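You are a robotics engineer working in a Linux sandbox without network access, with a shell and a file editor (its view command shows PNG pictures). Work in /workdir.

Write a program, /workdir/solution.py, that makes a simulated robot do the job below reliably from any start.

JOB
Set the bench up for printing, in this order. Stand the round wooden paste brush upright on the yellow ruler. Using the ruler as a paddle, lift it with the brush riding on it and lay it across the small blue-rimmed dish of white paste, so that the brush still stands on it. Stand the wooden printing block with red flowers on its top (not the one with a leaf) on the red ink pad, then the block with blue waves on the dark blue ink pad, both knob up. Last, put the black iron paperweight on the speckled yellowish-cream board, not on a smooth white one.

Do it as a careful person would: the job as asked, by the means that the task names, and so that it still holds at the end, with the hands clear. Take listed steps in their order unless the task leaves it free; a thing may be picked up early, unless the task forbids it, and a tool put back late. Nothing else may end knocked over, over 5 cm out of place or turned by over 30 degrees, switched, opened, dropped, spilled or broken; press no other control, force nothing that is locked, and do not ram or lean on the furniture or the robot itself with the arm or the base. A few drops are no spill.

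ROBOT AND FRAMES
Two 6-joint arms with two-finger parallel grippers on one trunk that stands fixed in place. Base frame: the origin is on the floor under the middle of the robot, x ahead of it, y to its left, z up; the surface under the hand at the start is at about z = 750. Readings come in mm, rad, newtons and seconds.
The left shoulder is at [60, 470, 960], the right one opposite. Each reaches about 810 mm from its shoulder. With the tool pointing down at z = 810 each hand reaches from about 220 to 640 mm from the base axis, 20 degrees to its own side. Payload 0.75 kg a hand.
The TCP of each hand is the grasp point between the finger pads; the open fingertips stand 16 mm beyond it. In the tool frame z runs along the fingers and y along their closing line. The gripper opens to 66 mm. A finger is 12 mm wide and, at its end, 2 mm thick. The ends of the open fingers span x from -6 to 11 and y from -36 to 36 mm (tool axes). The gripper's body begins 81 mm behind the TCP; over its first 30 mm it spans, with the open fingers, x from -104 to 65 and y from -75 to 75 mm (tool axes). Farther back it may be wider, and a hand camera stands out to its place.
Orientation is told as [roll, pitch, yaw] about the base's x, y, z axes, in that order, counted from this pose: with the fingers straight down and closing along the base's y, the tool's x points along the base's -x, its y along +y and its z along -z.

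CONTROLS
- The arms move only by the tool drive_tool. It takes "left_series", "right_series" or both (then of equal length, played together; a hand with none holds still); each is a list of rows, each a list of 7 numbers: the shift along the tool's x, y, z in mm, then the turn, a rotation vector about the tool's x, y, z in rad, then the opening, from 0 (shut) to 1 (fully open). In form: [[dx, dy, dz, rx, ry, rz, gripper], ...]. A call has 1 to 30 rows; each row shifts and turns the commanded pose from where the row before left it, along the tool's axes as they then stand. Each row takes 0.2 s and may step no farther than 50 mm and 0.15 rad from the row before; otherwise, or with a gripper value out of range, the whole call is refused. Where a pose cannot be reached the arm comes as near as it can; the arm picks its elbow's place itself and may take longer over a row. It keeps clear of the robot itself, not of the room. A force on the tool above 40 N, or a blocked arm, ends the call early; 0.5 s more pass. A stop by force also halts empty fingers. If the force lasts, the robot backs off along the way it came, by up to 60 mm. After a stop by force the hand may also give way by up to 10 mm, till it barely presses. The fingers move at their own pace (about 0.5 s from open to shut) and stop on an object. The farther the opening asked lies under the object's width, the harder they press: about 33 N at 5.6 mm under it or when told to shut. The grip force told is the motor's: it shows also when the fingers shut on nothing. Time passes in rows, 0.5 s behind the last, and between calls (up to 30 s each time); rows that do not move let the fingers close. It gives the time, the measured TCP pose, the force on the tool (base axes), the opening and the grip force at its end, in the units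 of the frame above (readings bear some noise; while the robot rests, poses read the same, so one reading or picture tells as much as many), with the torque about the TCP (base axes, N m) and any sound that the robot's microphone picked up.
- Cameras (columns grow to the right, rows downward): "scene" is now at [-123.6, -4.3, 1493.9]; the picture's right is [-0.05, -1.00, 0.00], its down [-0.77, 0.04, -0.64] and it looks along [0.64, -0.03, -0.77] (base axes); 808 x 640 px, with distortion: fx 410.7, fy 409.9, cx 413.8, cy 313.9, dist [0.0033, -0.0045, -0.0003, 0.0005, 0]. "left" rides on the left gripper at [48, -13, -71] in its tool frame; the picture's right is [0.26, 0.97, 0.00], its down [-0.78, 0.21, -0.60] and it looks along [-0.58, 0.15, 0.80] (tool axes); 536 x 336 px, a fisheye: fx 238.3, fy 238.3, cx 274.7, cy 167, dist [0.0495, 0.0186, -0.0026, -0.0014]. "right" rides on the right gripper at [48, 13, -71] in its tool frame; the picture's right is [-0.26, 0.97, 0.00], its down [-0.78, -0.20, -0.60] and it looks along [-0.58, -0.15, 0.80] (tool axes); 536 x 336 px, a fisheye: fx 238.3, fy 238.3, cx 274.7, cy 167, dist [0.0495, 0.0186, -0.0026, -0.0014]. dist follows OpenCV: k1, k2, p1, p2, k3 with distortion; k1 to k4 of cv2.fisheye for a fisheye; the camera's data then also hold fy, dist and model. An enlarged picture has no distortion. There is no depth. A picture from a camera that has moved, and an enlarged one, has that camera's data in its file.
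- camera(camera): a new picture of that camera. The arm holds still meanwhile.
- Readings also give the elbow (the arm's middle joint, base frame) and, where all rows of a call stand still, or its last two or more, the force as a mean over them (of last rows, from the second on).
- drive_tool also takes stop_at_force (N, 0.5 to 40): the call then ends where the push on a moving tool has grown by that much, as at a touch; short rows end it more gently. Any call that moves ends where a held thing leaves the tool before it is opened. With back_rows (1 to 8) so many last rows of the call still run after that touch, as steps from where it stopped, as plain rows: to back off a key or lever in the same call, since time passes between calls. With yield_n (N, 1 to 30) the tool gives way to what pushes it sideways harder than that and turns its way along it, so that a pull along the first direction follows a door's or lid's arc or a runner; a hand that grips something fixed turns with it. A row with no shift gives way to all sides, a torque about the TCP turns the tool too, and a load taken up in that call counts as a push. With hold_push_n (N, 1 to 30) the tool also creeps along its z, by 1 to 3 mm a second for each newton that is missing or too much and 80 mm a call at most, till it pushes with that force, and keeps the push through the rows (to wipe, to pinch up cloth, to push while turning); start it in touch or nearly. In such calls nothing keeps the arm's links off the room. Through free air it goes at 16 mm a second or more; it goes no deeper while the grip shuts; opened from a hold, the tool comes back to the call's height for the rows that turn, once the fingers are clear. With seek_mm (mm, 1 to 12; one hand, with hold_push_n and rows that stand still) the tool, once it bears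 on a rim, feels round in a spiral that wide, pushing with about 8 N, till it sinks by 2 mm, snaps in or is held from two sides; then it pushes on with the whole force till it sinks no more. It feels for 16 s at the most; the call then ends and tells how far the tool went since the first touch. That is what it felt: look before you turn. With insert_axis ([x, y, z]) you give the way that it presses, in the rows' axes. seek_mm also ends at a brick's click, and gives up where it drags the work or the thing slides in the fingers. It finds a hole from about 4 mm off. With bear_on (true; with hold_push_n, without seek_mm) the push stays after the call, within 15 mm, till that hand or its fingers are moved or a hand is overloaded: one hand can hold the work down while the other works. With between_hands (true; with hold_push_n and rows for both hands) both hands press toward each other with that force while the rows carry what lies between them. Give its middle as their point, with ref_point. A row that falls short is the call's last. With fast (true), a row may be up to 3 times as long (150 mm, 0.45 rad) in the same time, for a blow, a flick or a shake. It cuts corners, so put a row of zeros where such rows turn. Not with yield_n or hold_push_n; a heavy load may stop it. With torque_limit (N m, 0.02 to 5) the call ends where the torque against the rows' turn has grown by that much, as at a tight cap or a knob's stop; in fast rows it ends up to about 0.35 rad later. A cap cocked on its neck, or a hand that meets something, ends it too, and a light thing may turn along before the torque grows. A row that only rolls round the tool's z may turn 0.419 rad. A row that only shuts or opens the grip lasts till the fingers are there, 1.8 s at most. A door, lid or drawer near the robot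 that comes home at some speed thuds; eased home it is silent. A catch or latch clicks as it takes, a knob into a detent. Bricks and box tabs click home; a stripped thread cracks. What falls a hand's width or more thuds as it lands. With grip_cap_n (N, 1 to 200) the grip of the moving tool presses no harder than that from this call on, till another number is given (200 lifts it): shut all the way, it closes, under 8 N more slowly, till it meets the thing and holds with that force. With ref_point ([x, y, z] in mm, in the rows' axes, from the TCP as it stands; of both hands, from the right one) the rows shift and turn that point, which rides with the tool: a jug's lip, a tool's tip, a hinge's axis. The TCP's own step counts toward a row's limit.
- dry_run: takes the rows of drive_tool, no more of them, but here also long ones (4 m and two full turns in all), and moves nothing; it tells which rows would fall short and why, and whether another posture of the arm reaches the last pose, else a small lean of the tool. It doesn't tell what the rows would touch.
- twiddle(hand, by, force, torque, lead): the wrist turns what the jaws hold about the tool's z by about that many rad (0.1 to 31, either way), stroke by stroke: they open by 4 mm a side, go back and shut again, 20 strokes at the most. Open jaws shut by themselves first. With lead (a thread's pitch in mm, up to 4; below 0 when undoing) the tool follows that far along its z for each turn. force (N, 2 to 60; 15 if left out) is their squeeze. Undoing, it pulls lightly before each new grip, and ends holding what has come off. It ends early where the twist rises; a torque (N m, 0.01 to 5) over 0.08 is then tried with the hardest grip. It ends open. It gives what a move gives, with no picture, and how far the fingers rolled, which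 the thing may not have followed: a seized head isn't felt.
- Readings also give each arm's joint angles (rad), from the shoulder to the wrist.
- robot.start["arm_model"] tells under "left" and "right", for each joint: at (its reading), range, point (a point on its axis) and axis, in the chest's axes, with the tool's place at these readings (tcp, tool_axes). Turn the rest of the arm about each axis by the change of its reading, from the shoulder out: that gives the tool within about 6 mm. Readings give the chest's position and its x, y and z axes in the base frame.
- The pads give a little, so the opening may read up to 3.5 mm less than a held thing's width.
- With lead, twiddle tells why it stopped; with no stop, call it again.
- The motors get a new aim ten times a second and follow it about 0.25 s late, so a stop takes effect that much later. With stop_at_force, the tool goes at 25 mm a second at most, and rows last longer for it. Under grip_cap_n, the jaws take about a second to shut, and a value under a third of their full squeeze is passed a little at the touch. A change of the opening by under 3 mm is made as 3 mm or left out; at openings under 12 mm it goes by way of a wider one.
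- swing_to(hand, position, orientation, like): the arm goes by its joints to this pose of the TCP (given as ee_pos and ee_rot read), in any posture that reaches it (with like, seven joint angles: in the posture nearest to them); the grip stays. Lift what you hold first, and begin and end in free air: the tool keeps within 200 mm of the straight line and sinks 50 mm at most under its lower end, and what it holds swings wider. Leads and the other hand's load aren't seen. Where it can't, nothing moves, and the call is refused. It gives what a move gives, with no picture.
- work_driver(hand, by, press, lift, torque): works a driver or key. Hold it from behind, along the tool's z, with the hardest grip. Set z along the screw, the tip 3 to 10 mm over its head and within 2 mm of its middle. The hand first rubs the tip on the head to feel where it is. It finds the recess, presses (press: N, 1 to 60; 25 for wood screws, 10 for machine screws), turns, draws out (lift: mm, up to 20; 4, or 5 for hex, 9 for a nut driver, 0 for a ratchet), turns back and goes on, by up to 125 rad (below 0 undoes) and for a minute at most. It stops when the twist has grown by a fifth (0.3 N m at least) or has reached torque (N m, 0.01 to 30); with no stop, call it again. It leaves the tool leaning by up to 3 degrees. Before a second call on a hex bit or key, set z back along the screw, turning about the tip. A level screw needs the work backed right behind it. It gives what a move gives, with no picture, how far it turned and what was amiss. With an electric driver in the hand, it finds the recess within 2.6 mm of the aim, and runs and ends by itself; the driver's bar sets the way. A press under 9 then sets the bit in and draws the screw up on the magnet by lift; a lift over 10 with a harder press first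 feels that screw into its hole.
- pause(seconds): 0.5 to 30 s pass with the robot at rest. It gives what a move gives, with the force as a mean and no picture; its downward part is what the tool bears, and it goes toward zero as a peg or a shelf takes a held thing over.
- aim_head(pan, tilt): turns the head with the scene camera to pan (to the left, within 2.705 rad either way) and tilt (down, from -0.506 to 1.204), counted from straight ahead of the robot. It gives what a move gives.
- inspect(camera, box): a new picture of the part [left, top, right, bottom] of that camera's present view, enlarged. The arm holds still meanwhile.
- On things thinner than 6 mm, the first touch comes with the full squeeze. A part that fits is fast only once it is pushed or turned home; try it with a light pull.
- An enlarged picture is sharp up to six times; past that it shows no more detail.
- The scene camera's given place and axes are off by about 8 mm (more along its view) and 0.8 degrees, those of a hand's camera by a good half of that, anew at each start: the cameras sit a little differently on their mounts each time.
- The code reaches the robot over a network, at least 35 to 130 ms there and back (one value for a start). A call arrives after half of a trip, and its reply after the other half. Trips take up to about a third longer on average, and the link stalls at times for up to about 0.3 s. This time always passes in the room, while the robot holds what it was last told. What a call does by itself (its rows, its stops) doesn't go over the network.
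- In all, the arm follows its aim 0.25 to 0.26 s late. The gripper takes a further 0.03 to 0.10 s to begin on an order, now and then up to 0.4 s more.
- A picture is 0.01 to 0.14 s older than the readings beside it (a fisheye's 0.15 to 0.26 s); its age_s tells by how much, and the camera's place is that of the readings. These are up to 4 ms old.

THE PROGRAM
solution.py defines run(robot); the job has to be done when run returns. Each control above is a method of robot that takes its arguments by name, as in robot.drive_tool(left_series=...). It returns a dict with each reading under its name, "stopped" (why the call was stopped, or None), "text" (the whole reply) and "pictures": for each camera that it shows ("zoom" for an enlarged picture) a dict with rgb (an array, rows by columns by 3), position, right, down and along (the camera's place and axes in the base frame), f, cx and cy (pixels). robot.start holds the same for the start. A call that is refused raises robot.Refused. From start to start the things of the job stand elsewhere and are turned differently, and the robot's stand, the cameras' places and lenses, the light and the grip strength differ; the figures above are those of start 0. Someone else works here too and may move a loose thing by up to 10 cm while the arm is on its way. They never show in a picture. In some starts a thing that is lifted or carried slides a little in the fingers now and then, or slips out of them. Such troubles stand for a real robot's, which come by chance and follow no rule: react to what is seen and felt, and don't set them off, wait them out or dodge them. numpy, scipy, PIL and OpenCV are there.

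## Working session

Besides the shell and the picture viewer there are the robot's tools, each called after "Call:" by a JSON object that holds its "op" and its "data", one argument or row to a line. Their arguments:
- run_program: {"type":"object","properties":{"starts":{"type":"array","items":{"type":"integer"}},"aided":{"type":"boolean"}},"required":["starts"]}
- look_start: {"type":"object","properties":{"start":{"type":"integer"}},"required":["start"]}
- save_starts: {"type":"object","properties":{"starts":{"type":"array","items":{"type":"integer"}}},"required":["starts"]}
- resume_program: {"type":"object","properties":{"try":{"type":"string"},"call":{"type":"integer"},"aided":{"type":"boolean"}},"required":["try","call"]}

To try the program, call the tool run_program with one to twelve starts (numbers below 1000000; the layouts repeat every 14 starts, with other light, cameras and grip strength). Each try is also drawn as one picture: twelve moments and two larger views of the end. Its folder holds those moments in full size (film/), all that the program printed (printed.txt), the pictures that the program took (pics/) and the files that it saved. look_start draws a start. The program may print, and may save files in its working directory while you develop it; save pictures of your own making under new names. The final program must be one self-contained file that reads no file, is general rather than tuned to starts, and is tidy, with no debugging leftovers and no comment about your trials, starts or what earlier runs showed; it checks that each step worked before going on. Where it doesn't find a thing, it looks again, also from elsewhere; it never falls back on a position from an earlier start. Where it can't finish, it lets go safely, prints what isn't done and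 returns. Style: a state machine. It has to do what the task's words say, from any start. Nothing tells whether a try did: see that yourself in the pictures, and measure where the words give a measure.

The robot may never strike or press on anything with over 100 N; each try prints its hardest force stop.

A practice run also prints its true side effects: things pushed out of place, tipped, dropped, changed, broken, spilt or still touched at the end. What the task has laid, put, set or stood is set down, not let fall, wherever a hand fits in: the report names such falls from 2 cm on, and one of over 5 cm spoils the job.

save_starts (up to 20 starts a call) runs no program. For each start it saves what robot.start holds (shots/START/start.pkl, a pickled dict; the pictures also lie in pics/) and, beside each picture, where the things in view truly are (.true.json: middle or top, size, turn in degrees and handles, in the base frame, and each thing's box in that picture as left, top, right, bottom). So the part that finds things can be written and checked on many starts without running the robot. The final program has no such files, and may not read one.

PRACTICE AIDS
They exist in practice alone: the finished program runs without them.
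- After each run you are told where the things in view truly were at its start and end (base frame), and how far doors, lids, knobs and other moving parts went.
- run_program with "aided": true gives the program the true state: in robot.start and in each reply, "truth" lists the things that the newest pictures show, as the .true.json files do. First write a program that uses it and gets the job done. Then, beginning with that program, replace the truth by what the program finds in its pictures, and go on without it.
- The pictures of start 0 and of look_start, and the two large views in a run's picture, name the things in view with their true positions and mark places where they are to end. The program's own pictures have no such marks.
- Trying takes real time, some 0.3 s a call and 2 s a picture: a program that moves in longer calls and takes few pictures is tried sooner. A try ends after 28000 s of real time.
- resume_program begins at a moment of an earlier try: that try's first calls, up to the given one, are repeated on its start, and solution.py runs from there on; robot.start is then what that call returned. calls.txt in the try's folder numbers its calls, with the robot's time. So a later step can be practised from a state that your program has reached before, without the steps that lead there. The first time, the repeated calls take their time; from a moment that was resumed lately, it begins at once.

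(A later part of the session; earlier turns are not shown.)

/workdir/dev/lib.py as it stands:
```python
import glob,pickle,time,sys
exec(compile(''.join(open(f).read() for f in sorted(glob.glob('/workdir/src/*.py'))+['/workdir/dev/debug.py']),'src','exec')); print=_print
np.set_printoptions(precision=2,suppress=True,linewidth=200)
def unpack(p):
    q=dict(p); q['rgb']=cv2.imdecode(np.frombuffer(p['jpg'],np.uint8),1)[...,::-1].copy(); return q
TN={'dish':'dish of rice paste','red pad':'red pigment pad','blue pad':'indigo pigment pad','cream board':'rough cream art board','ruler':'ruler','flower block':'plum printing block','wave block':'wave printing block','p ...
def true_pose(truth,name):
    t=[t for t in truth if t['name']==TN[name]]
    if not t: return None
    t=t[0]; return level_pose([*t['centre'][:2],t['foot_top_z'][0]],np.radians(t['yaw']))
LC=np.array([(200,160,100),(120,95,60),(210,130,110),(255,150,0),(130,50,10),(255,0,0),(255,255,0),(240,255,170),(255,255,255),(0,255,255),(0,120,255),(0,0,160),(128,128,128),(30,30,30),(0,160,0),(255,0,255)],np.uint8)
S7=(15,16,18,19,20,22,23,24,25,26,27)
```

```bash
cd /workdir && cat src/c_vision.py src/d_arm.py
```

```text
# -------------------------------------------------------------------- seeing

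def camera_pose(picture):
    axes = np.transpose([picture["right"], picture["down"], picture["along"]])
    return pose_of(picture["position"], Rotation.from_matrix(axes).as_matrix())


@dataclass(eq=False)
class Camera:
    """A camera with its measured errors: those of its mount, and the bloom of edges in pixels."""

    name: str
    arm: object = None
    mount: np.ndarray = field(default_factory=lambda: np.zeros(6))
    bloom: np.ndarray = field(default_factory=lambda: np.zeros(1))


class View:
    """A fisheye or an enlarged picture, with the place of its camera and a colour for each pixel."""

    def __init__(self, camera, picture, hidden=()):
        self.camera, self.told = camera, camera_pose(picture)
        self.rgb = picture["rgb"].astype(np.float32)
        self.focal = np.array([picture["f"], picture.get("fy", picture["f"])])
        self.centre = np.array([picture["cx"], picture["cy"]])
        self.fisheye = picture["dist"] if picture.get("model") == "fisheye" else None
        self.joints = camera.arm.joints() - camera.arm.offsets if camera.arm else None
        self.slack = np.zeros(6)
        self.update()
        self.labels = np.zeros(self.rgb.shape[:2], np.uint8)
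        for part in hidden:
            self.hide(part)
        self.sort_colours()

    def update(self):
        """Place the camera by the errors as they are known now; slack is this picture's own."""
        arm, error = self.camera.arm, self.camera.mount + self.slack
        told = arm.pose_at(self.joints + arm.offsets) @ arm.lens if arm else self.told
        self.pose = told @ nudged(np.eye(4), error)

    def project(self, points):
        local = seen_from(self.pose, points)
        if self.fisheye is None:
            return local[..., :2] / np.maximum(local[..., 2:], 1.0) * self.focal + self.centre
        off = np.maximum(np.linalg.norm(local[..., :2], axis=-1, keepdims=True), 1e-9)
        angle = np.minimum(np.arctan2(off, local[..., 2:]), 1.45)
        bent = angle * np.polyval([*self.fisheye[::-1], 1], angle ** 2)
        return local[..., :2] * bent / off * self.focal + self.centre

    def sort_colours(self):
        """Label each pixel that is not hidden with the nearest colour, the wood being the reference."""
        distance = (self.pose[2, 3] - TABLE) / max(0.5, -self.pose[2, 2])
        smooth = cv2.GaussianBlur(self.rgb, (0, 0), 1.4 * self.focal[0] / distance)
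        seen = (self.labels != UNSEEN) & (smooth.max(2) > 6)
        red, green, blue = np.moveaxis(np.log(smooth + 8), -1, 0)
        tone = np.dstack([green, red - green, blue - green])
        pixels = np.unique(np.rint(self.project(BENCH[::2, ::2]) / 8).reshape(-1, 2), axis=0) * 8
        bench = self.read(tone, pixels, 0)[self.read(seen, pixels, False)]
        wood = bench[(bench[:, 1] > 0.11) & (bench[:, 1] < 0.5) & (bench[:, 2] < -0.22)]
        if len(wood):
            tone -= np.median(wood[wood[:, 0] > np.percentile(wood[:, 0], 90) - 0.8], axis=0)
        weights = np.array([0.16, 1, 1], np.float32)
        distances = [(tone - np.float32(colour)) ** 2 @ weights for colour in PALETTE.values()]
        self.labels[seen] = np.argmin(distances, axis=0)[seen]
        self.labels[~seen] = UNSEEN

    @staticmethod
    def read(image, pixels, outside):
        column, row = np.moveaxis(np.rint(pixels).astype(int), -1, 0)
        inside = (column >= 0) & (column < image.shape[1]) & (row >= 0) & (row < image.shape[0])
        values = image[row * inside, column * inside]
        values[~inside] = outside
        return values

    def labels_at(self, points):
        return self.read(self.labels, self.project(points), UNSEEN)

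    def hide(self, points):
        """Mark as unseen what lies behind a convex body."""
        hull = cv2.convexHull(np.rint(self.project(points)).astype(np.int32))
        cv2.fillConvexPoly(self.labels, hull, UNSEEN)


def labels_for(thing, view, places, points):
    """The colours at the thing's points, were it at each of the places (x, y, z, yaw)."""
    yaw = places[:, 3] if thing.period else np.arctan2(*(view.pose[:3, 3] - places[:, :3]).T[1::-1])
    ahead, left = heading(yaw)[:, None], heading(yaw + np.pi / 2)[:, None]
    x, y, z = points.T[:, None, :, None]
    return view.labels_at(places[:, None, :3] + x * ahead + y * left + z * UP)


def likeness(thing, view, places):
    """How much the picture looks like the thing at each place: 1 at the best, 0.5 where all is hidden."""
    score = np.zeros(len(places))
    for names, points, weight in thing.marks:
        worth = np.where(colours(names), 1.0, 0.5 * (weight > 0) * colours("unseen " + thing.cover))
        score += weight * worth[labels_for(thing, view, places, points)].mean(1)
    return score


def search(thing, view, spots, height_at):
    """The pose in which the thing fits the picture best, starting from these spots, and how well."""
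    def with_heights(places):
        places[:, 2] = height_at(places[:, :3])
        return places

    names, face, _ = thing.marks[0]
    places = with_heights(np.c_[spots, np.zeros(len(spots))])
    probes = face[::len(face) // 16] * [min(1, 45 / face[:, 0].max()), 1, 1]
    places = places[colours(names)[labels_for(thing, view, places, probes)].mean(1) > 0.08]
    if not len(places):
        return None, 0.0
    turn_step = 9 / thing.parts[0][:, 0].max()
    yaws = np.arange(0, thing.period, turn_step) if thing.period else [0.0]
    batches = [places + [0, 0, 0, yaw] for yaw in yaws]
    steps = np.insert(lattice([-1, 0, 1], [-1, 0, 1], [-1, 0, 1] if thing.period else [0]), 2, 0, axis=1)
    for size, kept in ((4.0, 100), (3.0, 30), (2.0, 10), (1.0, 10), (0.0, 1)):
        scores = np.concatenate([likeness(thing, view, batch) for batch in batches])
        best = np.vstack(batches)[np.argsort(-scores)[:kept]]
        batches = [with_heights(place + steps * size * [1, 1, 0, turn_step / 8]) for place in best]
    return level_pose(best[0, :3], best[0, 3]), scores.max()


def speckled(thing, view):
    """Whether the yellowness of the thing's top varies over a few millimetres."""
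    pixels = view.project(placed(thing.pose, patch(50, 56, thing.seat, 101, 113))).reshape(101, 113, 2)
    top = np.log(cv2.remap(view.rgb, pixels.astype(np.float32), None, cv2.INTER_LINEAR) + 8)
    fine, coarse = (cv2.GaussianBlur(top[..., 2] - top[..., 1], (0, 0), width) for width in (1.2, 4))
    return np.median(np.abs(fine - coarse)) > 0.0055


class Sighting:
    """The edges of a thing in a picture, sought within reach pixels of where they are expected.

    Of the outline's points that lie open to view, sharp counts those with an edge and blank the rest.
    """

    def __init__(self, view, thing, reach):
        self.view, self.thing = view, thing
        pose = thing.pose_in(view)
        points, normals = placed(pose, thing.outline[0]), thing.outline[1] @ pose[:3, :3].T
        pixels = view.project(points)
        along = unit(view.project(points + np.cross(pose[:3, 2], normals)) - pixels)
        across = along[:, ::-1] * [1, -1]
        outward = view.project(points + normals) - pixels
        across *= np.sign((outward * across).sum(1, keepdims=True))
        steps = np.arange(-reach - 2, reach + 2.01, 0.5)
        grid = (pixels[:, None, None] + across[:, None, None] * steps[:, None, None]
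                + along[:, None, None] * np.arange(-2, 3)[:, None]).astype(np.float32)
        samples = cv2.remap(view.rgb, grid.reshape(len(points), -1, 2), None, cv2.INTER_LINEAR,
                            borderMode=cv2.BORDER_REPLICATE)
        profiles = (samples.reshape(len(points), -1, 5, 3) @ np.array(thing.contrast, float)).mean(2)
        slopes = -ndimage.gaussian_filter1d(profiles, 1.6, axis=1, order=1)[:, 4:-4]
        peak = slopes.argmax(1).clip(1, slopes.shape[1] - 2)
        before, top, after = (slopes[np.arange(len(peak)), peak + k] for k in (-1, 0, 1))
        between = np.clip((before - after) / np.minimum(before - 2 * top + after, -1e-9) / 2, -1, 1)
        found = pixels + across * (steps[4 + peak] + between / 2)[:, None]
        inner, outer = (view.read(view.labels, view.project(points + normals * mm) + found - pixels, UNSEEN)
                        for mm in (-3, 7))
        good = colours(thing.face)[inner] & ~colours("unseen dark")[outer] & (top > 1.2)
        self.points, self.pixels, self.across = thing.outline[0][good], found[good], across[good]
        inner, outer = (view.labels_at(points + normals * mm) for mm in (-4, 6))
        shown = ~colours("unseen " + thing.cover)[inner] & ~colours("unseen dark")[outer]
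        shown &= np.linalg.norm(outward, axis=1) > 0.35
        sharp = slopes.max(1) > 0.03 * (samples.mean((1, 2)) + 10)
        self.sharp, self.blank = (shown & sharp).sum(), (shown & ~sharp).sum()

    def misses(self):
        expected = self.view.project(placed(self.thing.pose_in(self.view), self.points))
        return ((expected - self.pixels) * self.across).sum(1) + self.view.camera.bloom

    def share(self, within=1.5):
        """The part of the outline that was found where it is expected."""
        return (np.abs(self.misses()) < within).sum() / len(self.thing.outline[0])

    def depends_on(self, array):
        camera = self.view.camera
        return any(array is own for own in (self.thing.change, self.view.slack, camera.mount, camera.bloom,
                                            camera.arm and camera.arm.offsets, camera.arm and camera.arm.footing))


def adjust(sightings, unknowns, noise, rounds=3):
    """Robust least squares on edges with that noise in pixels.

    The unknowns are pairs of an array, which is changed in place, and the spreads of its entries.
    """
    def misses(some):
        for view in {sighting.view for sighting in some}:
            view.update()
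        return np.concatenate([sighting.misses() for sighting in some] + [[]]) / noise

    free = [(array, k, spread) for array, spreads in unknowns for k, spread in enumerate(spreads) if spread]
    counts = [len(sighting.points) for sighting in sightings]
    for _ in range(rounds):
        now, slopes = misses(sightings), np.zeros((len(free), sum(counts)))
        for row, (array, k, spread) in zip(slopes, free):
            touched = [sighting.depends_on(array) for sighting in sightings]
            edges = np.repeat(touched, counts)
            array[k] += spread / 1000
            row[edges] = (misses(list(itertools.compress(sightings, touched))) - now[edges]) * 1000
            array[k] -= spread / 1000
        weighted = slopes * 0.3 / (1 + now ** 2)
        prior = np.array([array[k] / spread for array, k, spread in free])
        step = np.linalg.solve(weighted @ slopes.T + np.eye(len(free)), weighted @ now + prior)
        for (array, k, spread), amount in zip(free, step):
            array[k] -= amount * spread
    misses(sightings)


def level_spreads(thing, spread):
    return [spread, spread, 0, 0, 0, spread / 100 if thing.period else 0]


def accept_change(thing):
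    thing.pose = nudged(thing.pose, thing.change)
    thing.change[:] = 0


def refine(thing, views, spreads, reaches=(6, 3, 1.5)):
    """Fit the thing's pose to its edges, sought within ever fewer mm. Tells the part that then fits."""
    scales = [view.focal[0] / np.linalg.norm(thing.position - view.pose[:3, 3]) for view in views]
    for reach in reaches:
        sightings = [Sighting(view, thing, np.ceil(max(reach * scale, 2))) for view, scale in zip(views, scales)]
        adjust(sightings, [(thing.change, spreads)], max(0.5, reach * max(scales) / 5))
    accept_change(thing)
    return max(sighting.share(max(1.0, scale)) for sighting, scale in zip(sightings, scales))


def edge_counts(thing, views):
    """How many points of the thing's outline show an edge where it is taken to be, and how many none."""
    sightings = [Sighting(view, thing, 3) for view in views]
    return sum(sighting.sharp for sighting in sightings), sum(sighting.blank for sighting in sightings)


def register(view, things):
    """Find a hand picture's own error from the things in it."""
    near = [thing for thing in things if np.linalg.norm(thing.position - view.pose[:3, 3]) < 450]
    pivot, best = np.array([0, 0, -100.0]), (-np.inf, view.slack)
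    tests = []
    for thing in near:
        pose = thing.pose_in(view)
        tests += [(colours(thing.face), placed(pose, thing.outline[0] + thing.outline[1] * mm), sign)
                  for mm, sign in ((-6, 1), (6, -1))]
    start = view.pose
    for angles in lattice(*[np.arange(-0.15, 0.151, 0.025)] * 3):
        slack = np.r_[np.cross(pivot, angles), angles]
        view.pose = start @ nudged(np.eye(4), slack)
        score = sum(sign * face[view.labels_at(points)].sum() for face, points, sign in tests)
        best = max(best, (score, slack), key=lambda pair: pair[0])
    view.slack[:] = best[1]
    view.update()
    for reach in (10, 6, 4, 3):
        sightings = [Sighting(view, thing, reach) for thing in near]
        adjust(sightings, [(view.slack, [30] * 3 + [0.15] * 3)], reach / 5)
    return [sighting for sighting in sightings if sighting.share() > 0.2]


def fit_errors(head_views, hand_views, things):
    """Fit the errors of the arms and cameras, and the things' places, to all the pictures at once.

    Tells whether enough edges then fit for each camera.
    """
    sightings = [sighting for view in hand_views for sighting in register(view, things)]
    sightings += [Sighting(view, thing, 4) for view in head_views for thing in things]
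    cameras = list({view.camera: None for view in head_views + hand_views})
    unknowns = [(thing.change, level_spreads(thing, 30)) for thing in things]
    for camera in cameras:
        unknowns += [(camera.bloom, [0.5]), (camera.mount, [5 if camera.arm else 10] * 3 + [0.008] * 3)]
        if camera.arm:
            unknowns += [(camera.arm.offsets, [0.02, 0.012, 0.012, 0.05, 0.025, 0.05]),
                         (camera.arm.footing, [4, 4, 4, 0.005, 0.005, 0])]
    for view in hand_views:
        view.slack[:] = 0
    for noise in (20, 4):
        adjust(sightings, unknowns, noise, 2)
    unknowns += [(view.slack, [0.3] * 3 + [0.001] * 3) for view in hand_views]
    for reach in (4, 3):
        adjust(sightings, unknowns, reach / 5, 2)
        sightings = [Sighting(old.view, old.thing, reach) for old in sightings if len(old.points)]
    adjust(sightings, unknowns, 0.5, 2)
    for thing in things:
        accept_change(thing)
    fitting = Counter()
    for sighting in sightings:
        fitting[sighting.view.camera] += (np.abs(sighting.misses()) < 1).sum()
    note("  fit", [fitting[camera] for camera in cameras], sum(len(s.points) for s in sightings))
    return len(cameras) == 3 and min(fitting[camera] for camera in cameras) > 120


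# ---------------------------------------------------------------------- arms

FAST, GENTLE, SLOW = 140.0, 70.0, 35.0
TRAVEL = TABLE + 150        # the TCP's height above everything that is set up
TIPS = 16.0                 # how far the fingertips stand beyond the TCP


class Interrupted(Exception):
    """A step cannot go on as planned."""


def at_travel(stance):
    return stance + Arm.RISE * max(0, TRAVEL - stance[2])


def hand_parts(gap):
    """Points on the tapering fingers, their rail, the camera and the bracket opposite, in the tool frame."""
    depths = np.linspace(0, 1, 13)
    finger = np.vstack([lattice([-7 - 15 * d, 0, 9 + 15 * d], [gap / 2, gap / 2 + 3 + min(42, 75 * d)],
                                [TIPS - 97 * d]) for d in depths])
    rail = lattice(np.linspace(-40, 40, 6), np.linspace(-75, 75, 11), [-81, -130])
    lens = lattice([50, 65], [-30, -15, 0, 15, 30], [-68, -110])
    bracket = lattice(np.linspace(-104, -44, 5), [-26, -13, 0, 13, 26], [-90, -140])
    return [finger, finger * [1, -1, 1], rail, lens, bracket]


class Arm:
    """One arm. Its poses and joint angles are true ones: the readings plus the measured errors.

    It moves between stances: the bearing, radius and height of the TCP about the shoulder,
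    the hand's twist from facing outward, and its lean. The joints are soft and stick, so
    every command leads the aim by the sag and by the friction of the way each joint is going.
    """

    JOINTS = [0, 1, 3, 4, 5, 6]
    OPENING = 66.0
    SLOP = np.array([2, 1.5, 2, 4, 4, 8]) / 1000
    RISE = np.array([0, 0, 1.0, 0, 0])

    def __init__(self, robot, side, readings):
        self.robot, self.side, self.readings = robot, side, readings
        model, chest = robot.start["arm_model"][side], np.array(robot.start["chest position"])
        self.zero, self.limits = (np.array(model[key])[self.JOINTS] for key in ("at", "range"))
        self.pivots = np.array(model["point"])[self.JOINTS] + chest
        self.axes = unit(np.array(model["axis"])[self.JOINTS])
        axes = Rotation.from_matrix(np.transpose(model["tool_axes"])).as_matrix()
        self.tool = pose_of(model["tcp"] + chest, axes)
        self.shoulder = self.pivots[1]
        self.wrist = seen_from(self.tool, self.pivots[4])
        self.lens = np.linalg.inv(self.read_pose()) @ camera_pose(robot.start["pictures"][side])
        self.rest = np.array([0.28 * np.sign(self.shoulder[1]), 250, TABLE + 250, 0, 0])
        self.offsets, self.footing = np.zeros(6), np.zeros(6)
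        self.way = np.zeros(6)          # for each joint, from -1 (last went down) to 1 (up)
        self.trim = np.zeros((2, 6))    # learnt lead for going down and for going up
        self.command, self.gap_asked = self.read_pose(), self.OPENING
        self.aim, self.stance = self.joints(), self.stance_of(self.command)

    # kinematics

    def forward(self, joints):
        """The tool's pose by the arm's model, with a point on each joint's axis and the axes."""
        chain, pivots, axes = np.eye(4), [], []
        for pivot, axis, angle in zip(self.pivots, self.axes, joints - self.zero):
            pivots.append(placed(chain, pivot))
            axes.append(chain[:3, :3] @ axis)
            rotation = turn(axis * angle)
            chain = chain @ pose_of(pivot - rotation @ pivot, rotation)
        return chain @ self.tool, np.array(pivots), np.array(axes)

    def inverse(self, pose, joints):
        """The joint angles near the given ones at which the model reaches the pose."""
        weights = np.array([1, 1, 1, 200, 200, 200.0])
        for _ in range(60):
            now, pivots, axes = self.forward(joints)
            miss = change_between(now, pose) * weights
            if np.abs(miss).max() < 0.01:
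                return joints
            jacobian = np.c_[np.cross(axes, now[:3, 3] - pivots), axes] * weights
            step = np.linalg.solve(jacobian @ jacobian.T + 0.1 * np.eye(6), jacobian @ miss)
            joints = joints + step * min(1.0, 0.3 / np.abs(step).max())
        raise Interrupted(f"the {self.side} arm cannot reach there")

    def base(self):
        """Takes the model's poses to true ones: the arm stands off by its footing."""
        return nudged(level_pose(self.shoulder, 0), self.footing) @ level_pose(-self.shoulder, 0)

    def pose_at(self, joints):
        return self.base() @ self.forward(joints)[0]

    def joints_for(self, stance, near):
        return self.inverse(np.linalg.inv(self.base()) @ self.pose_for(stance), near)

    def pose_for(self, stance):
        bearing, radius, height, twist, lean = stance
        position = [*(self.shoulder + radius * heading(bearing))[:2], height]
        return tool_pose(position, bearing + twist, lean)

    def stance_of(self, pose):
        x, y, _ = pose[:3, 3] - self.shoulder
        bearing, yaw = np.arctan2(y, x), np.arctan2(-pose[0, 1], pose[1, 1])
        lean = np.arctan2(pose[:3, 2] @ heading(yaw), -pose[2, 2])
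        return np.array([bearing, np.hypot(x, y), pose[2, 3], wrapped(yaw - bearing), lean])

    def stretch(self, pose):
        """The distance from the shoulder to the wrist."""
        return np.linalg.norm(placed(pose, self.wrist) - self.shoulder)

    # readings

    def read(self, name):
        return np.array(self.readings[f"{self.side}_{name}"])

    def read_pose(self):
        rotation = Rotation.from_euler("xyz", self.read("ee_rot")).as_matrix() @ FINGERS_DOWN
        return pose_of(self.read("ee_pos"), rotation)

    def joints(self):
        return self.inverse(self.read_pose(), self.read("joint angles")[self.JOINTS]) + self.offsets

    def pose(self):
        return self.pose_at(self.joints())

    def gap(self):
        return float(self.read("finger_gap"))

    def parts(self):
        """Points round each convex part of the hand and the forearm."""
        pose, pivots, _ = self.forward(self.joints())
        cube = lattice(*[[-35, 35]] * 3)
        links = [np.vstack([cube + start, cube + end])
                 for start, end in ((placed(pose, [0, 0, -130]), pivots[4]), (pivots[4], pivots[3]))]
        return [placed(self.pose(), part) for part in hand_parts(self.gap())] + links

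    # motion

    def led(self, joints):
        """The pose to command so that the joints come to these angles."""
        out = np.linalg.norm((self.forward(joints)[1][4] - self.shoulder)[:2])
        sag = np.array([0, -0.051 * out, -6, 0, 0, 0]) / 1000
        friction = np.array([1.5, 4.8 + 0.033 * out, 8, 3.3, 4.8, 1.5]) / 1000
        trim = self.trim[0] + (self.trim[1] - self.trim[0]) * (1 + self.way) / 2
        return self.forward(joints - self.offsets + sag + friction * self.way + trim)[0]

    def rows(self, commands):
        steps = [np.linalg.inv(before) @ after for before, after in zip([self.command] + commands, commands)]
        series = [[*change_between(np.eye(4), step).tolist(), self.gap_asked / self.OPENING] for step in steps]
        return {f"{self.side}_series": series}

    def drive(self, commands):
        for first in range(0, len(commands), 30):
            some = commands[first:first + 30]
            try:
                self.readings.update(self.robot.drive_tool(**self.rows(some)))
                self.command, trouble = some[-1], self.readings["stopped"]
            except self.robot.Refused as refusal:
                self.readings.update(self.robot.pause(seconds=0.5))
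                trouble = str(refusal)
            if trouble:
                self.command = self.read_pose()
                self.aim_here()
                raise Interrupted(trouble)

    def aim_here(self):
        self.aim, self.stance, self.way = self.joints(), self.stance_of(self.pose()), np.zeros(6)

    def can_follow(self, stances):
        """Whether the arm gets through these stances, clear of its limits and of the robot."""
        joints, commands = self.aim, []
        try:
            for start, end in zip([self.stance] + stances, stances):
                for stance in np.linspace(start, end, 4)[1:]:
                    joints = self.joints_for(stance, joints)
                    room = np.r_[joints - self.offsets - self.limits[:, 0], self.limits[:, 1] - joints + self.offsets]
                    if room.min() < 0.05 or joints[4] < 0.25:
                        return False
                    commands.append(self.led(joints))
            return "fall short" not in self.robot.dry_run(**self.rows(commands))["text"]
        except (Interrupted, self.robot.Refused):
            return False

    def swing_to_rest(self):
        """Go to the rest stance by the joints; this also sets the commanded pose exactly."""
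        self.way, self.trim = np.zeros(6), np.zeros((2, 6))
        joints = self.joints_for(self.rest, self.zero)
        command = self.led(joints)
        angles = Rotation.from_matrix(command[:3, :3] @ FINGERS_DOWN).as_euler("xyz")
        try:
            self.readings.update(self.robot.swing_to(hand=self.side, position=command[:3, 3].tolist(),
                                                     orientation=angles.tolist()))
        except self.robot.Refused as refusal:
            raise Interrupted(str(refusal))
        self.command, self.aim, self.stance = command, joints, self.rest

    def move(self, goal, speed):
        """Go to a stance, easing in and out; speed is the mean one, in mm/s."""
        start, commands = self.stance, []
        turned = np.hypot(goal[0] + goal[3] - start[0] - start[3], goal[4] - start[4])
        span = max(np.linalg.norm((goal - start)[:3] * [max(start[1], goal[1]), 1, 1]), 330 * turned)
        for share in np.linspace(0, 1, int(span / (0.2 * speed)) + 3)[1:]:
            self.stance = start + (goal - start) * share * share * (3 - 2 * share)
            joints = self.joints_for(self.stance, self.aim)
            self.way = np.clip(self.way + (joints - self.aim) / 0.0015, -1, 1)
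            self.aim = joints
            commands.append(self.led(joints))
        self.drive(commands)

    def rise(self, height, speed):
        self.move(self.stance + self.RISE * height, speed)

    def settle(self, tolerance=1.5):
        """Work off what the last move fell short by. Tells how far off the tool is left."""
        for rounds_left in range(5, -1, -1):
            miss = self.aim - self.joints()
            change = change_between(self.pose(), self.pose_at(self.aim))
            off = max(np.linalg.norm(change[:3]), 130 * np.linalg.norm(change[3:]))
            note("      s", round(off, 1), (miss * 1000).round(), self.way.round(1))
            if off < tolerance or not rounds_left:
                return off
            wrong = np.abs(miss) > self.SLOP
            self.trim += 0.8 * miss * wrong * [self.way < -0.5, self.way > 0.5]
            self.way = np.where(wrong, np.sign(miss), self.way)
            self.drive([self.led(self.aim)] * 2)

    def reach(self, stance):
        self.move(stance, SLOW)
        if self.settle() > 5:
            raise Interrupted(f"the {self.side} hand does not get to its place")

    def lower_to_touch(self, expected):
        """Go down in small steps till the tool stops following, and then stop pressing."""
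        lag = self.pose()[2, 3] - self.stance[2]
        while self.stance[2] > expected - 14:
            self.rise(-2, 30)
            height = self.pose()[2, 3]
            note("    touch", round(height - expected, 1), round(height - self.stance[2] - lag, 1))
            if height - self.stance[2] - lag > (3.5 if height < expected + 3 else 7):
                self.aim_here()
                self.drive([self.led(self.aim)] * 2)
                return
        raise Interrupted("nothing is felt under the hand")

    def set_gap(self, gap):
        self.gap_asked = min(gap, self.OPENING)
        self.drive([self.command] * 3)

    def park(self):
        """Go straight up till the hand is clear of everything, and then to rest."""
        if self.stance[2] < TRAVEL - 1:
            self.rise(min(30, TRAVEL - self.stance[2]), SLOW)
            self.move(at_travel(self.stance), GENTLE)
        if not np.allclose(self.stance, self.rest):
            self.gap_asked = self.OPENING
            self.move(self.rest, FAST)
            self.swing_to_rest()
```

```bash
cd /workdir && cat src/f_job.py dev/debug.py; cat dev/off.py; cat dev/t14.py
```

```text
# ----------------------------------------------------------------------- job

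@dataclass
class Step:
    thing: str
    support: str
    slack: tuple            # how far the two middles may be apart, along and across

    def __str__(self):
        return f"the {self.thing} on the {self.support}"


STEPS = [Step("brush", "ruler", (22, 9)), Step("ruler", "dish", (20, 20)),
         Step("flower block", "red pad", (13, 13)), Step("wave block", "blue pad", (13, 13)),
         Step("paperweight", "cream board", (25, 25))]
MOST_TRIES = 7
MOST_TROUBLES = 20
HOVER = 14.0
PLATE = lattice([0, PLATE_FRONT + 3], [-700, 700], [PLATE_TOP])


class Job:
    """The state machine. Each state is a method that returns the next one."""

    def __init__(self, robot):
        self.robot, self.readings = robot, dict(robot.start)
        self.arms = [Arm(robot, side, self.readings) for side in ("left", "right")]
        self.head = Camera("scene")
        self.eyes = {arm.side: Camera(arm.side, arm) for arm in self.arms}
        self.things = {thing.name: thing for thing in known_things()}
        self.brush, self.ruler, self.dish = (self.things[name] for name in ("brush", "ruler", "dish"))
        self.wide = self.tiles = self.clutter = self.plan = self.taken_from = None
        self.calibrated = self.looked_around = False
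        self.load = {}          # what the hand carries, with its pose in the gripped thing's frame
        self.doubted = {}       # for each thing, the place from which it last seemed to be gone
        self.tries = Counter()

    def run(self):
        state = self.prepare
        while state:
            note("state", state.__name__)
            try:
                state = state()
            except Interrupted as trouble:
                print(f"In state {state.__name__}: {trouble}")
                state = self.recover if self.may_try("recovery", 2 * MOST_TROUBLES) else self.finish

    def may_try(self, what, most=MOST_TRIES):
        self.tries[what] += 1
        return self.tries[what] <= most

    # looking

    def found(self):
        return [thing for thing in self.things.values() if thing.pose is not None]

    def carried(self):
        """The parts of the load that hide things. The ruler is left open to view."""
        return [part for thing in self.load if thing is not self.ruler for part in solid(thing)]

    def head_view(self, low, high):
        """An enlarged picture of the bench between two corners, with the robot marked as unseen."""
        self.wide.update()
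        pixels = self.wide.project(lattice(*zip(low, high), [TABLE, TABLE + 60]))
        corners = np.clip([pixels.min(0), pixels.max(0)], 0, self.wide.labels.shape[::-1]).astype(int)
        picture = self.robot.inspect(camera="scene", box=corners.ravel().tolist())["pictures"]["zoom"]
        return View(self.head, picture, [PLATE, *self.arms[0].parts(), *self.arms[1].parts(), *self.carried()])

    def head_tiles(self):
        return [self.head_view((210, y - 240), (700, y + 240)) for y in (-380, 0, 380)]

    def hand_views(self, arms):
        self.readings.update(self.robot.pause(seconds=0.5))
        return [View(self.eyes[arm.side], self.robot.camera(camera=arm.side)["pictures"][arm.side],
                     arm.parts()[:2] + self.carried()) for arm in arms]

    def plan_views(self):
        return self.hand_views([hand.arm for hand in self.plan.hands()])

    def heights_for(self, thing):
        """A function that tells at what height the thing would stand at given points."""
        order = list(self.things.values())
        supports = [other for other in order[:order.index(thing)]
                    if other.seat and other.pose is not None and other not in self.load]
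        return lambda points: np.max([np.full(len(points), TABLE)] + [
            other.covers(points) * (other.position[2] + other.seat) for other in supports], axis=0)

    def locate(self, thing, views, spots=SPOTS):
        """Put a thing where the views show it; where they do not, its pose is None."""
        for _ in range(4):
            thing.pose, score = max((search(thing, view, spots, self.heights_for(thing)) for view in views),
                                    key=lambda pair: pair[1])
            if score < (0.55 if thing.seat else 0.78):
                note("    unseen", thing.name, round(score, 2))
                break
            spots = spots[np.linalg.norm((spots - thing.position)[:, :2], axis=1) > 60]
            view = max(views, key=lambda view: Sighting(view, thing, 4).share(4))
            share = refine(thing, [view], level_spreads(thing, 10))
            sharp, blank = edge_counts(thing, [view])
            note("    locate", thing.name, round(score, 2), round(share, 2), sharp, blank, error_of(thing))
            outlined = share > 0.2 and sharp >= max(8, 1.5 * blank * bool(thing.seat))
            if outlined and (thing.name != "cream board" or speckled(thing, view)):
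                return
        thing.pose = None

    def scan(self):
        """Find all the things anew with the head camera."""
        self.tiles = self.head_tiles()
        for thing in self.things.values():
            self.locate(thing, self.tiles)

    def moved_things(self):
        """Look past the hand and from it for the things whose edges are gone from where they were."""
        views, moved = self.head_tiles() + self.plan_views(), []
        for thing in sorted(reversed(self.found()), key=lambda thing: thing not in self.load):
            found_again = np.linalg.norm(thing.position - self.doubted.get(thing, 0)) < 3
            sharp, blank = (0, 0) if thing in self.load or found_again else edge_counts(thing, views)
            note("      e", thing.name, sharp, blank)
            if blank > max(3, sharp):
                note("    moved", thing.name, sharp, blank)
                moved.insert(0, thing)
            for view, part in itertools.product(views, solid(thing)):
                view.hide(part)
        return moved

    def photograph(self, arm, points):
        """Hand pictures of places on the bench, each from two sides."""
        views = []
        stances = sorted((arm.stance_of(tool_pose(point, 0)) for point in points), key=lambda stance: stance[0])
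        for index, (stance, twist) in enumerate(itertools.product(stances, (-0.9, 0.9))):
            lean, yaw = 0.45 * ((index + index // 2) % 2), stance[0] + twist
            position = arm.pose_for(stance)[:3, 3] - heading(yaw) * (30 + 200 * lean)
            stance = arm.stance_of(tool_pose([max(position[0], 260), position[1], TRAVEL + 5], yaw, lean))
            while arm.stretch(arm.pose_for(stance)) > REACH - 30:
                stance[1] -= 10
            if arm.can_follow([stance]):
                arm.move(stance, FAST)
                views += self.hand_views([arm])
        arm.move(arm.rest, FAST)
        return views

    def holds(self, step):
        thing, support = self.things[step.thing], self.things[step.support]
        if thing.pose is None or support.pose is None or not stands_on(thing, support):
            return False
        frame, other = (support, thing) if support.period else (thing, support)
        return (np.abs(seen_from(frame.pose, other.position)[:2]) < step.slack).all()

    # holding

    def place_load(self):
        pose = self.plan.arm.pose() @ np.linalg.inv(self.plan.grip)
        for thing, own in self.load.items():
            thing.pose = pose @ own

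    def check_grip(self):
        """Make sure that the load is still in the hand, and note where it is now."""
        arm, thing = self.plan.arm, self.plan.thing
        note("    gap", arm.gap())
        if not thing.grip.holds(arm.gap()):
            self.load = {}
            raise Interrupted(f"the hand does not hold the {thing.name}")
        self.place_load()

    def check_load(self):
        """Check the grip, and measure how the ruler lies in it: it may droop."""
        self.check_grip()
        if self.plan.thing is self.ruler:
            middle = self.ruler.position[:2]
            views = [self.head_view(middle - 170, middle + 170), *self.plan_views()]
            share = refine(self.ruler, views, [4, 4, 8, 0.05, 0.05, 0.03], (10, 5, 2.5, 1.5))
            note("    track", round(share, 2), tracked(self, views))
            if share > 0.1:
                self.plan.grip = np.linalg.inv(self.ruler.pose) @ self.plan.arm.pose()
            self.place_load()

    # planning

    def planner(self, thing, support):
        return Planner(self.arms, self.found(), self.clutter, thing, support)

    def plan_paddle(self):
        """Two hands lift the ruler with the brush on it; where they cannot, it first goes elsewhere."""
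        brush, ruler = self.brush, self.ruler
        if self.dish.pose is None:
            return None
        if not stands_on(brush, ruler):
            brush = replace(brush, pose=shifted(ruler.pose, UP * ruler.seat))
        things = [brush if thing is self.brush else thing for thing in self.found()]
        paddle = Planner(self.arms, things, self.clutter, ruler, self.dish, two_hands=True)
        plan = None if raised(ruler.pose) else paddle.best(goals_on(ruler, self.dish))
        if not plan and self.may_try("stopover", 3):
            plan = self.planner(ruler, None).best(paddle.stopovers())
        return plan

    def plan_step(self, thing, support):
        """The move that does a step, or else one that makes it possible."""
        if thing is self.brush:
            plan = self.plan_paddle()
            if plan and not plan.heir:
                return plan
            if raised(support.pose):        # the brush has to ride, so the ruler goes back to the bench
                return self.planner(support, None).best(goals_on_bench(support.position))
        if thing is self.ruler and not raised(thing.pose) and self.tries["ruler"] < MOST_TRIES - 1:
            plan = self.plan_paddle()
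            if plan:
                return plan
        direct = self.planner(thing, support)
        return direct.best(goals_on(thing, support)) or self.planner(thing, None).best(direct.stopovers())

    # states

    def prepare(self):
        for arm in self.arms:
            arm.swing_to_rest()
        self.robot.aim_head(pan=0.0, tilt=0.95)
        self.wide = View(self.head, self.robot.camera(camera="scene")["pictures"]["scene"])
        return self.survey

    def survey(self):
        self.scan()
        self.looked_around = False
        return self.choose if self.calibrated else self.calibrate

    def calibrate(self):
        """Measure the errors of the arms and the cameras against the things that stay put."""
        if not self.may_try("calibration", 3):
            return self.finish
        marks, views = [thing.position for thing in self.found() if thing.period or thing.seat], []
        for arm in self.arms:
            views += self.photograph(arm, sorted(marks, key=lambda mark: np.linalg.norm(mark - arm.shoulder))[:4])
        before = {thing: thing.position for thing in self.found()}
        self.scan()
        steady = [thing for thing in self.found()
                  if thing in before and np.linalg.norm(thing.position - before[thing]) < 2]
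        self.calibrated = len(steady) > 3 and fit_errors(self.tiles, views, steady)
        return self.survey

    def look_around(self):
        """Seek what the head camera does not show with the hand cameras."""
        self.looked_around = True
        views = []
        for arm in self.arms:
            side = np.sign(arm.shoulder[1])
            views += self.photograph(arm, lattice([330, 540], [60 * side, 340 * side], [TABLE]))
        self.tiles = self.head_tiles()
        for thing in self.things.values():
            self.locate(thing, self.tiles)
            if thing.pose is None and views:
                self.locate(thing, views)
        return self.choose

    def choose(self):
        """Plan the first step that does not hold."""
        if len(self.found()) < len(self.things) and not self.looked_around:
            return self.look_around
        step = next((step for step in STEPS if not self.holds(step)), None)
        if step is None or self.tries["recovery"] > MOST_TROUBLES or not self.may_try(step.thing):
            return self.finish
        thing, support = self.things[step.thing], self.things[step.support]
        if thing.pose is None or support.pose is None:
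            return self.finish
        note("STEP", step)
        self.clutter = clutter_in(self.tiles, self.found())
        self.plan = self.plan_step(thing, support)
        return self.approach if self.plan else self.finish

    def approach(self):
        thing = self.plan.thing
        top = max(part[:, 2].max() for part in solid(thing))
        for hand in self.plan.hands():
            hand.arm.gap_asked = thing.grip.opening
            hand.arm.move(at_travel(hand.stance_at(thing.pose)), FAST)
        for hand in self.plan.hands():
            hand.arm.rise(min(top + 35, TRAVEL) - hand.arm.stance[2], GENTLE)
            hand.arm.settle()
        probe(self, self.plan.arm, "approach")
        for thing in self.moved_things():
            self.doubted[thing] = thing.position
            raise Interrupted(f"the {thing.name} is not where it was")
        return self.take

    def take(self):
        plan, thing = self.plan, self.plan.thing
        if plan.heir:
            plan.heir.arm.reach(plan.heir.stance_at(shifted(thing.pose, UP * RAISE)))
        stance = plan.stance_at(thing.pose)
        if stance[2] < TABLE + TIPS + 5:
            plan.arm.reach(stance + Arm.RISE * 8)
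            plan.arm.lower_to_touch(stance[2])
        else:
            plan.arm.reach(stance)
        plan.arm.set_gap(0)
        self.taken_from = thing.pose
        self.load = {other: np.linalg.inv(thing.pose) @ other.pose for other in self.found()
                     if other is thing or stands_on(other, thing)}
        self.check_grip()
        return self.hand_over if plan.heir else self.carry

    def hand_over(self):
        """Raise the ruler between the open fingers of the other hand, which then takes it over."""
        giver, heir, short = self.plan.arm, self.plan.heir, RAISE
        for _ in range(3):
            giver.rise(short, SLOW)
            giver.settle()
            self.check_load()
            short = DEEP + seen_from(self.ruler.pose, placed(heir.arm.pose(), [0, 0, TIPS]))[2]
            note("    short", short)
            if not 2.5 < short < 9:
                break
        if short > 4:
            raise Interrupted("the ruler does not rise between the other hand's fingers")
        heir.arm.set_gap(0)
        if not self.ruler.grip.holds(heir.arm.gap()):
            raise Interrupted("the other hand does not get hold of the ruler")
        heir.grip = np.linalg.inv(self.ruler.pose) @ heir.arm.pose()
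        self.plan = heir
        giver.set_gap(self.ruler.grip.opening)
        giver.park()
        return self.carry

    def carry(self):
        plan, arm = self.plan, self.plan.arm
        for index, pose in enumerate(plan.route):
            self.check_load()
            arm.move(plan.stance_at(pose), GENTLE if index else SLOW)
            arm.settle(3)
        return self.set_down

    def set_down(self):
        plan, arm = self.plan, self.plan.arm
        self.check_load()
        arm.move(plan.stance_at(plan.goal) + Arm.RISE * HOVER, SLOW)
        arm.settle()
        self.check_load()
        probe(self, arm, "set_down")
        if self.moved_things():
            return self.redirect
        if plan.thing is self.ruler and raised(plan.goal):
            arm.move(plan.stance_at(plan.goal), SLOW / 2)       # pressing beside the dish would tip it
        else:
            arm.lower_to_touch(plan.stance_at(plan.goal)[2])
        return self.release

    def redirect(self):
        """Plan anew with the load in the hand: to its support, or else back to the bench."""
        plan = self.plan
        if not self.may_try("redirection"):
            return self.let_go
        self.check_load()
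        moved, views = self.moved_things(), self.head_tiles() + self.plan_views()
        for thing in moved:
            self.doubted[thing] = thing.position
            self.locate(thing, views, SPOTS[np.linalg.norm((SPOTS - thing.position)[:, :2], axis=1) < 150])
        new = None
        if plan.support and plan.support.pose is not None:
            new = self.planner(plan.thing, plan.support).best(goals_on(plan.thing, plan.support), plan)
        back = [(0, self.taken_from), *goals_on_bench(self.taken_from[:3, 3])]
        new = new or self.planner(plan.thing, None).best(back, plan)
        self.plan = new or plan
        return self.carry if new else self.let_go

    def let_go(self):
        """Set the load down right where it is."""
        self.load = {}
        self.plan.arm.lower_to_touch(max(TABLE + self.plan.grip[2, 3], TABLE + TIPS))
        return self.release

    def release(self):
        probe(self, self.plan.arm)
        self.plan.arm.set_gap(self.plan.thing.grip.opening)
        self.load = {}
        return self.withdraw

    def withdraw(self):
        for arm in self.arms:
            arm.park()
        return self.survey

    def recover(self):
        """Go on with the load if there is one; else clear the bench and start over from what is seen."""
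        for arm in self.arms if self.plan else []:
            if not (self.load and arm is self.plan.arm):
                arm.set_gap(max(arm.gap_asked, self.plan.thing.grip.opening))
                arm.park()
        if self.load:
            return self.let_go if self.plan.heir else self.redirect
        return self.withdraw if self.wide else self.prepare

    def finish(self):
        missing = [str(step) for step in STEPS if not self.holds(step)]
        print("Not done: " + "; ".join(missing) + "." if missing else "The bench is set up.")
        return None


def run(robot):
    Job(robot).run()


# ---- development only
import pickle,time
np.set_printoptions(precision=2,suppress=True,linewidth=200)
TN={'dish':'dish of rice paste','red pad':'red pigment pad','blue pad':'indigo pigment pad','cream board':'rough cream art board','ruler':'ruler','flower block':'plum printing block','wave block':'wave printing block','paperweight':'iron paperweight','brush':'round paste brush'}
RECORD=True;LOG=[];TRUTH={};NOW=[0.0]
def note(*a): LOG.append(f'{NOW[0]:6.1f} '+' '.join(str(np.round(x,2) if isinstance(x,float) else x) for x in a))
def error_of(thing):
    t=TRUTH.get(TN[thing.name])
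    return (thing.position-[*t['centre'][:2],t['foot_top_z'][0]]).round(1) if t else thing.position.round(1)
REC=[]
def pack(v):
    return dict(jpg=cv2.imencode('.jpg',v.rgb.astype(np.uint8)[...,::-1],[1,96])[1].tobytes(),pose=v.pose.copy(),focal=v.focal,centre=v.centre,fisheye=v.fisheye,bloom=v.camera.bloom.copy())
def probe(job,arm,tag=''):
    view=job.hand_views([arm])[0]; plan=job.plan
    if RECORD and tag:
        heads={t.name:pack(job.head_view(t.position[:2]-170,t.position[:2]+170)) for t in ([plan.thing] if tag=='approach' else [])+([plan.support] if plan.support else [])}
        REC.append(dict(t=NOW[0],tag=tag,hand=pack(view),heads=heads,side=arm.side,tool=arm.pose(),gap=arm.gap(),parts={a.side:a.parts() for a in job.arms},poses={t.name:t.pose for t in job.found()},load=[t.name for t in job.load],thing=plan.thing.name,truth=dict(TRUTH)))
    things=[t for t in job.found() if t not in job.load and np.linalg.norm(t.position-view.pose[:3,3])<400]
    P=view.pose.copy()
    for reach in(6,3):
        S=[Sighting(view,t,reach) for t in things]; adjust(S,[(view.slack,[2]*3+[.005]*3)],reach/5)
    T=arm.pose(); t=TRUTH.get(TN[job.plan.thing.name])
    note('    probe',change_between(T,view.pose@np.linalg.inv(P)@T)[:3],sum(len(s.points) for s in S),'miss',change_between(arm.pose_for(arm.stance),T)[:3],'F',arm.read('contact_force'),t and (t['centre'],t['tilt']))
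def describe(plan):
    out=[]
    for p in plan.hands():
        a,b=p.stance_at(p.thing.pose),p.stance_at(p.goal)
        out.append(f"{p.thing.name[:5]} {p.arm.side[0]} lean{a[4]:.2f} tw{a[3]:.1f},{b[3]:.1f} s{p.arm.stretch(p.arm.pose_for(a)):.0f},{p.arm.stretch(p.arm.pose_for(b)):.0f}"+(f" h{p.route[-1][2,3]-TABLE:.0f} n{len(p.route)}" if p.route else '')+(f" d{p.grip[0,3]:.0f}" if p.thing.name=='ruler' else '')+('' if p.support or p.heir else f" STOP{p.goal[:2,3].round()} {np.degrees(yaw_of(p.goal)):.0f}"))
    return ' + '.join(out)
def tracked(job,views):
    r=job.ruler; t=TRUTH.get('ruler'); g=np.linalg.inv(r.pose)@job.plan.arm.pose()
    if RECORD: REC.append(dict(t=NOW[0],tag='track',views=[pack(v) for v in views],labels=[cv2.imencode('.png',v.labels)[1].tobytes() for v in views],pose=r.pose,truth=dict(TRUTH),tool=job.plan.arm.pose(),grip=job.plan.grip))
    return f"z{r.position[2]+1.25:.1f} pitch{np.degrees(r.pose[2,0]*-np.sign(g[0,3])):.1f} roll{np.degrees(r.pose[2,1]):.1f} grip{g[:3,3].round(1)} n{[len(Sighting(v,r,3).points) for v in views]} true {t and (t['centre'][2],t['tilt'])}"
class Spy:
    def __init__(s,r): s._r=r; s.start=r.start; s.Refused=r.Refused; s.job=None
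    def held(s): return [TN[t.name] for t in s.job.load]+([TN[s.job.plan.thing.name]] if s.job.plan and s.job.plan.arm.gap_asked==0 else []) if s.job else []
    def __getattr__(s,n):
        f=getattr(s._r,n)
        def g(**k):
            r=f(**k); NOW[0]=r.get('t',NOW[0])
            for t in r.get('truth') or []:
                o=TRUTH.get(t['name']); TRUTH[t['name']]=t
                if o and 'blank' not in t['name'] and np.linalg.norm(np.subtract(o['centre'],t['centre']))>4 and t['name'] not in s.held(): note('  TRUEMOVE',t['name'],o['centre'],o['yaw'],'->',t['centre'],t['yaw'],t['tilt'])
            if r.get('stopped'): note('  STOP',r['text'][:300])
            if n=='dry_run' and 'every row' not in r['text']: note('  DRY',r['text'][:200])
            return r
        return g
_print=print
def print(*a): note('PRINT',*a); _print(f'{NOW[0]:.0f}',*a)
def run(robot):
    spy=Spy(robot); spy.job=Job(spy)
    try: spy.job.run()
    finally:
        open('log.txt','w').write('\n'.join(LOG)+'\n')
        if REC: pickle.dump(REC,open('rec.pkl','wb'))
from lib import *
class Fake:
    class Refused(Exception): pass
    def dry_run(s,**k): return {'text':'ok'}
def job_for(s):
    log=pickle.load(open(f'/workdir/runs/007_start{s}/log.pkl','rb')); r=Fake(); r.start=dict(log['start'],pictures=log['pics'])
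    J=Job(r); cal=pickle.load(open('/workdir/dev/cal007.pkl','rb'))[s]; R=camera_pose(log['tiles'][0])[:3,:3]; J.head.mount[:]=np.r_[cal[:3]@R,cal[3:]@R]
    J.tiles=[View(J.head,unpack(t)) for t in log['tiles']]
    for a in J.arms: a.stance=a.rest; a.aim=a.joints_for(a.rest,a.zero); a.joints=lambda a=a:a.aim
    for v in J.tiles:
        v.hide(lattice([0, PLATE_FRONT + 3], [-700, 700], [PLATE_TOP]))
        for a in J.arms:
            for p in a.parts(): v.hide(p)
    TRUTH.update({t['name']:t for t in log['truth']})
    return J,log
def draw(J,clutter,plan=None):
    H=Ground(clutter,J.found()).heights[...,0]; im=cv2.applyColorMap(np.clip((H-TABLE)*2.5,0,255).astype(np.uint8),cv2.COLORMAP_VIRIDIS); im=cv2.resize(im,None,fx=2,fy=2,interpolation=0)
    if plan:
        for a,b in zip(plan.route,plan.route[1:]):
            for st in np.linspace(a,b,5):
                P=plan.arm.pose_for(st); cv2.polylines(im,[cv2.convexHull(cells(placed(P@np.linalg.inv(plan.grip),plan.thing.parts[0]))[:,::-1]*2)],True,(255,255,255)); cv2.circle(im,tuple((cells(P[:3,3])[::-1]*2).tolist()),2,(0,0,255),-1)
    return np.ascontiguousarray(im[::-1,::-1][:,60:-60])
if __name__=='__main__':
  ims=[]
  for s in S7:
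    J,log=job_for(s); LOG.clear()
    for t in J.things.values():
        if 'find' in sys.argv: J.locate(t,J.tiles)
        else: t.pose=true_pose(log['truth'],t.name)
    if 'find' in sys.argv: print(s,[l.split('locate')[1].split('[')[0][-10:] for l in LOG],max(np.abs(error_of(t)).max() for t in J.found()),len(J.found())); continue
    J.clutter=clutter=clutter_in(J.tiles,J.found()); t0=time.time(); out=[]
    for _ in range(8):
        st=next((st for st in STEPS if not J.holds(st)),None)
        if st is None: break
        plan=J.plan_step(J.things[st.thing],J.things[st.support])
        if plan is None: out.append('NONE'); break
        out.append('c'+LOG[-1].split()[2]+' '+describe(plan)); plan=plan.heir or plan; t=plan.thing
        M=plan.goal@np.linalg.inv(t.pose)
        for o in [o for o in J.found() if o is t or stands_on(o,t)]: o.pose=M@o.pose
    print(s,s%14,round(time.time()-t0),' | '.join(o for o in out if 'ruler' in o or 'NONE' in o or 'all' in sys.argv))
from off import *
ims=[]
for s in map(int,sys.argv[1:]):
    J,log=job_for(s); LOG.clear()
    for t in J.things.values(): t.pose=true_pose(log['truth'],t.name)
    J.clutter=clutter_in(J.tiles,J.found()); row=[]
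    for _ in range(8):
        st=next((st for st in STEPS if not J.holds(st)),None)
        if st is None: break
        plan=J.plan_step(J.things[st.thing],J.things[st.support])
        if plan is None: row.append(draw(J,J.clutter)); print(s,'NONE',st); break
        P=plan.heir or plan; t=P.thing
        if t.name=='ruler':
            H=Ground(J.clutter,J.found()).heights[...,0]; im=cv2.applyColorMap(np.clip((H-TABLE)*2.5,0,255).astype(np.uint8),cv2.COLORMAP_VIRIDIS); im=cv2.resize(im,None,fx=2,fy=2,interpolation=0)
            for a,b in zip(P.route,P.route[1:]):
                for stn in np.linspace(P.stance_at(a),P.stance_at(b),4):
                    Q=P.arm.pose_for(stn); cv2.polylines(im,[cv2.convexHull(cells(placed(Q@np.linalg.inv(P.grip),t.parts[0]))[:,::-1]*2)],True,(255,255,255)); cv2.circle(im,tuple((cells(Q[:3,3])[::-1]*2).tolist()),2,(0,0,255),-1)
            for h in plan.hands():
                for part in hand_parts(48): cv2.polylines(im,[cv2.convexHull(cells(placed(t.pose@h.grip,part))[:,::-1]*2)],True,(0,128,255))
            row.append(np.ascontiguousarray(im[::-1,::-1][:,60:-60]))
        M=P.goal@np.linalg.inv(t.pose)
        for o in [o for o in J.found() if o is t or stands_on(o,t)]: o.pose=M@o.pose
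    ims.append(np.hstack((row+[row[0]*0])[:2])); cv2.putText(ims[-1],str(s),(3,14),0,.5,(0,255,0),1)
cv2.imwrite('/workdir/v/a.png',np.vstack(ims))
```

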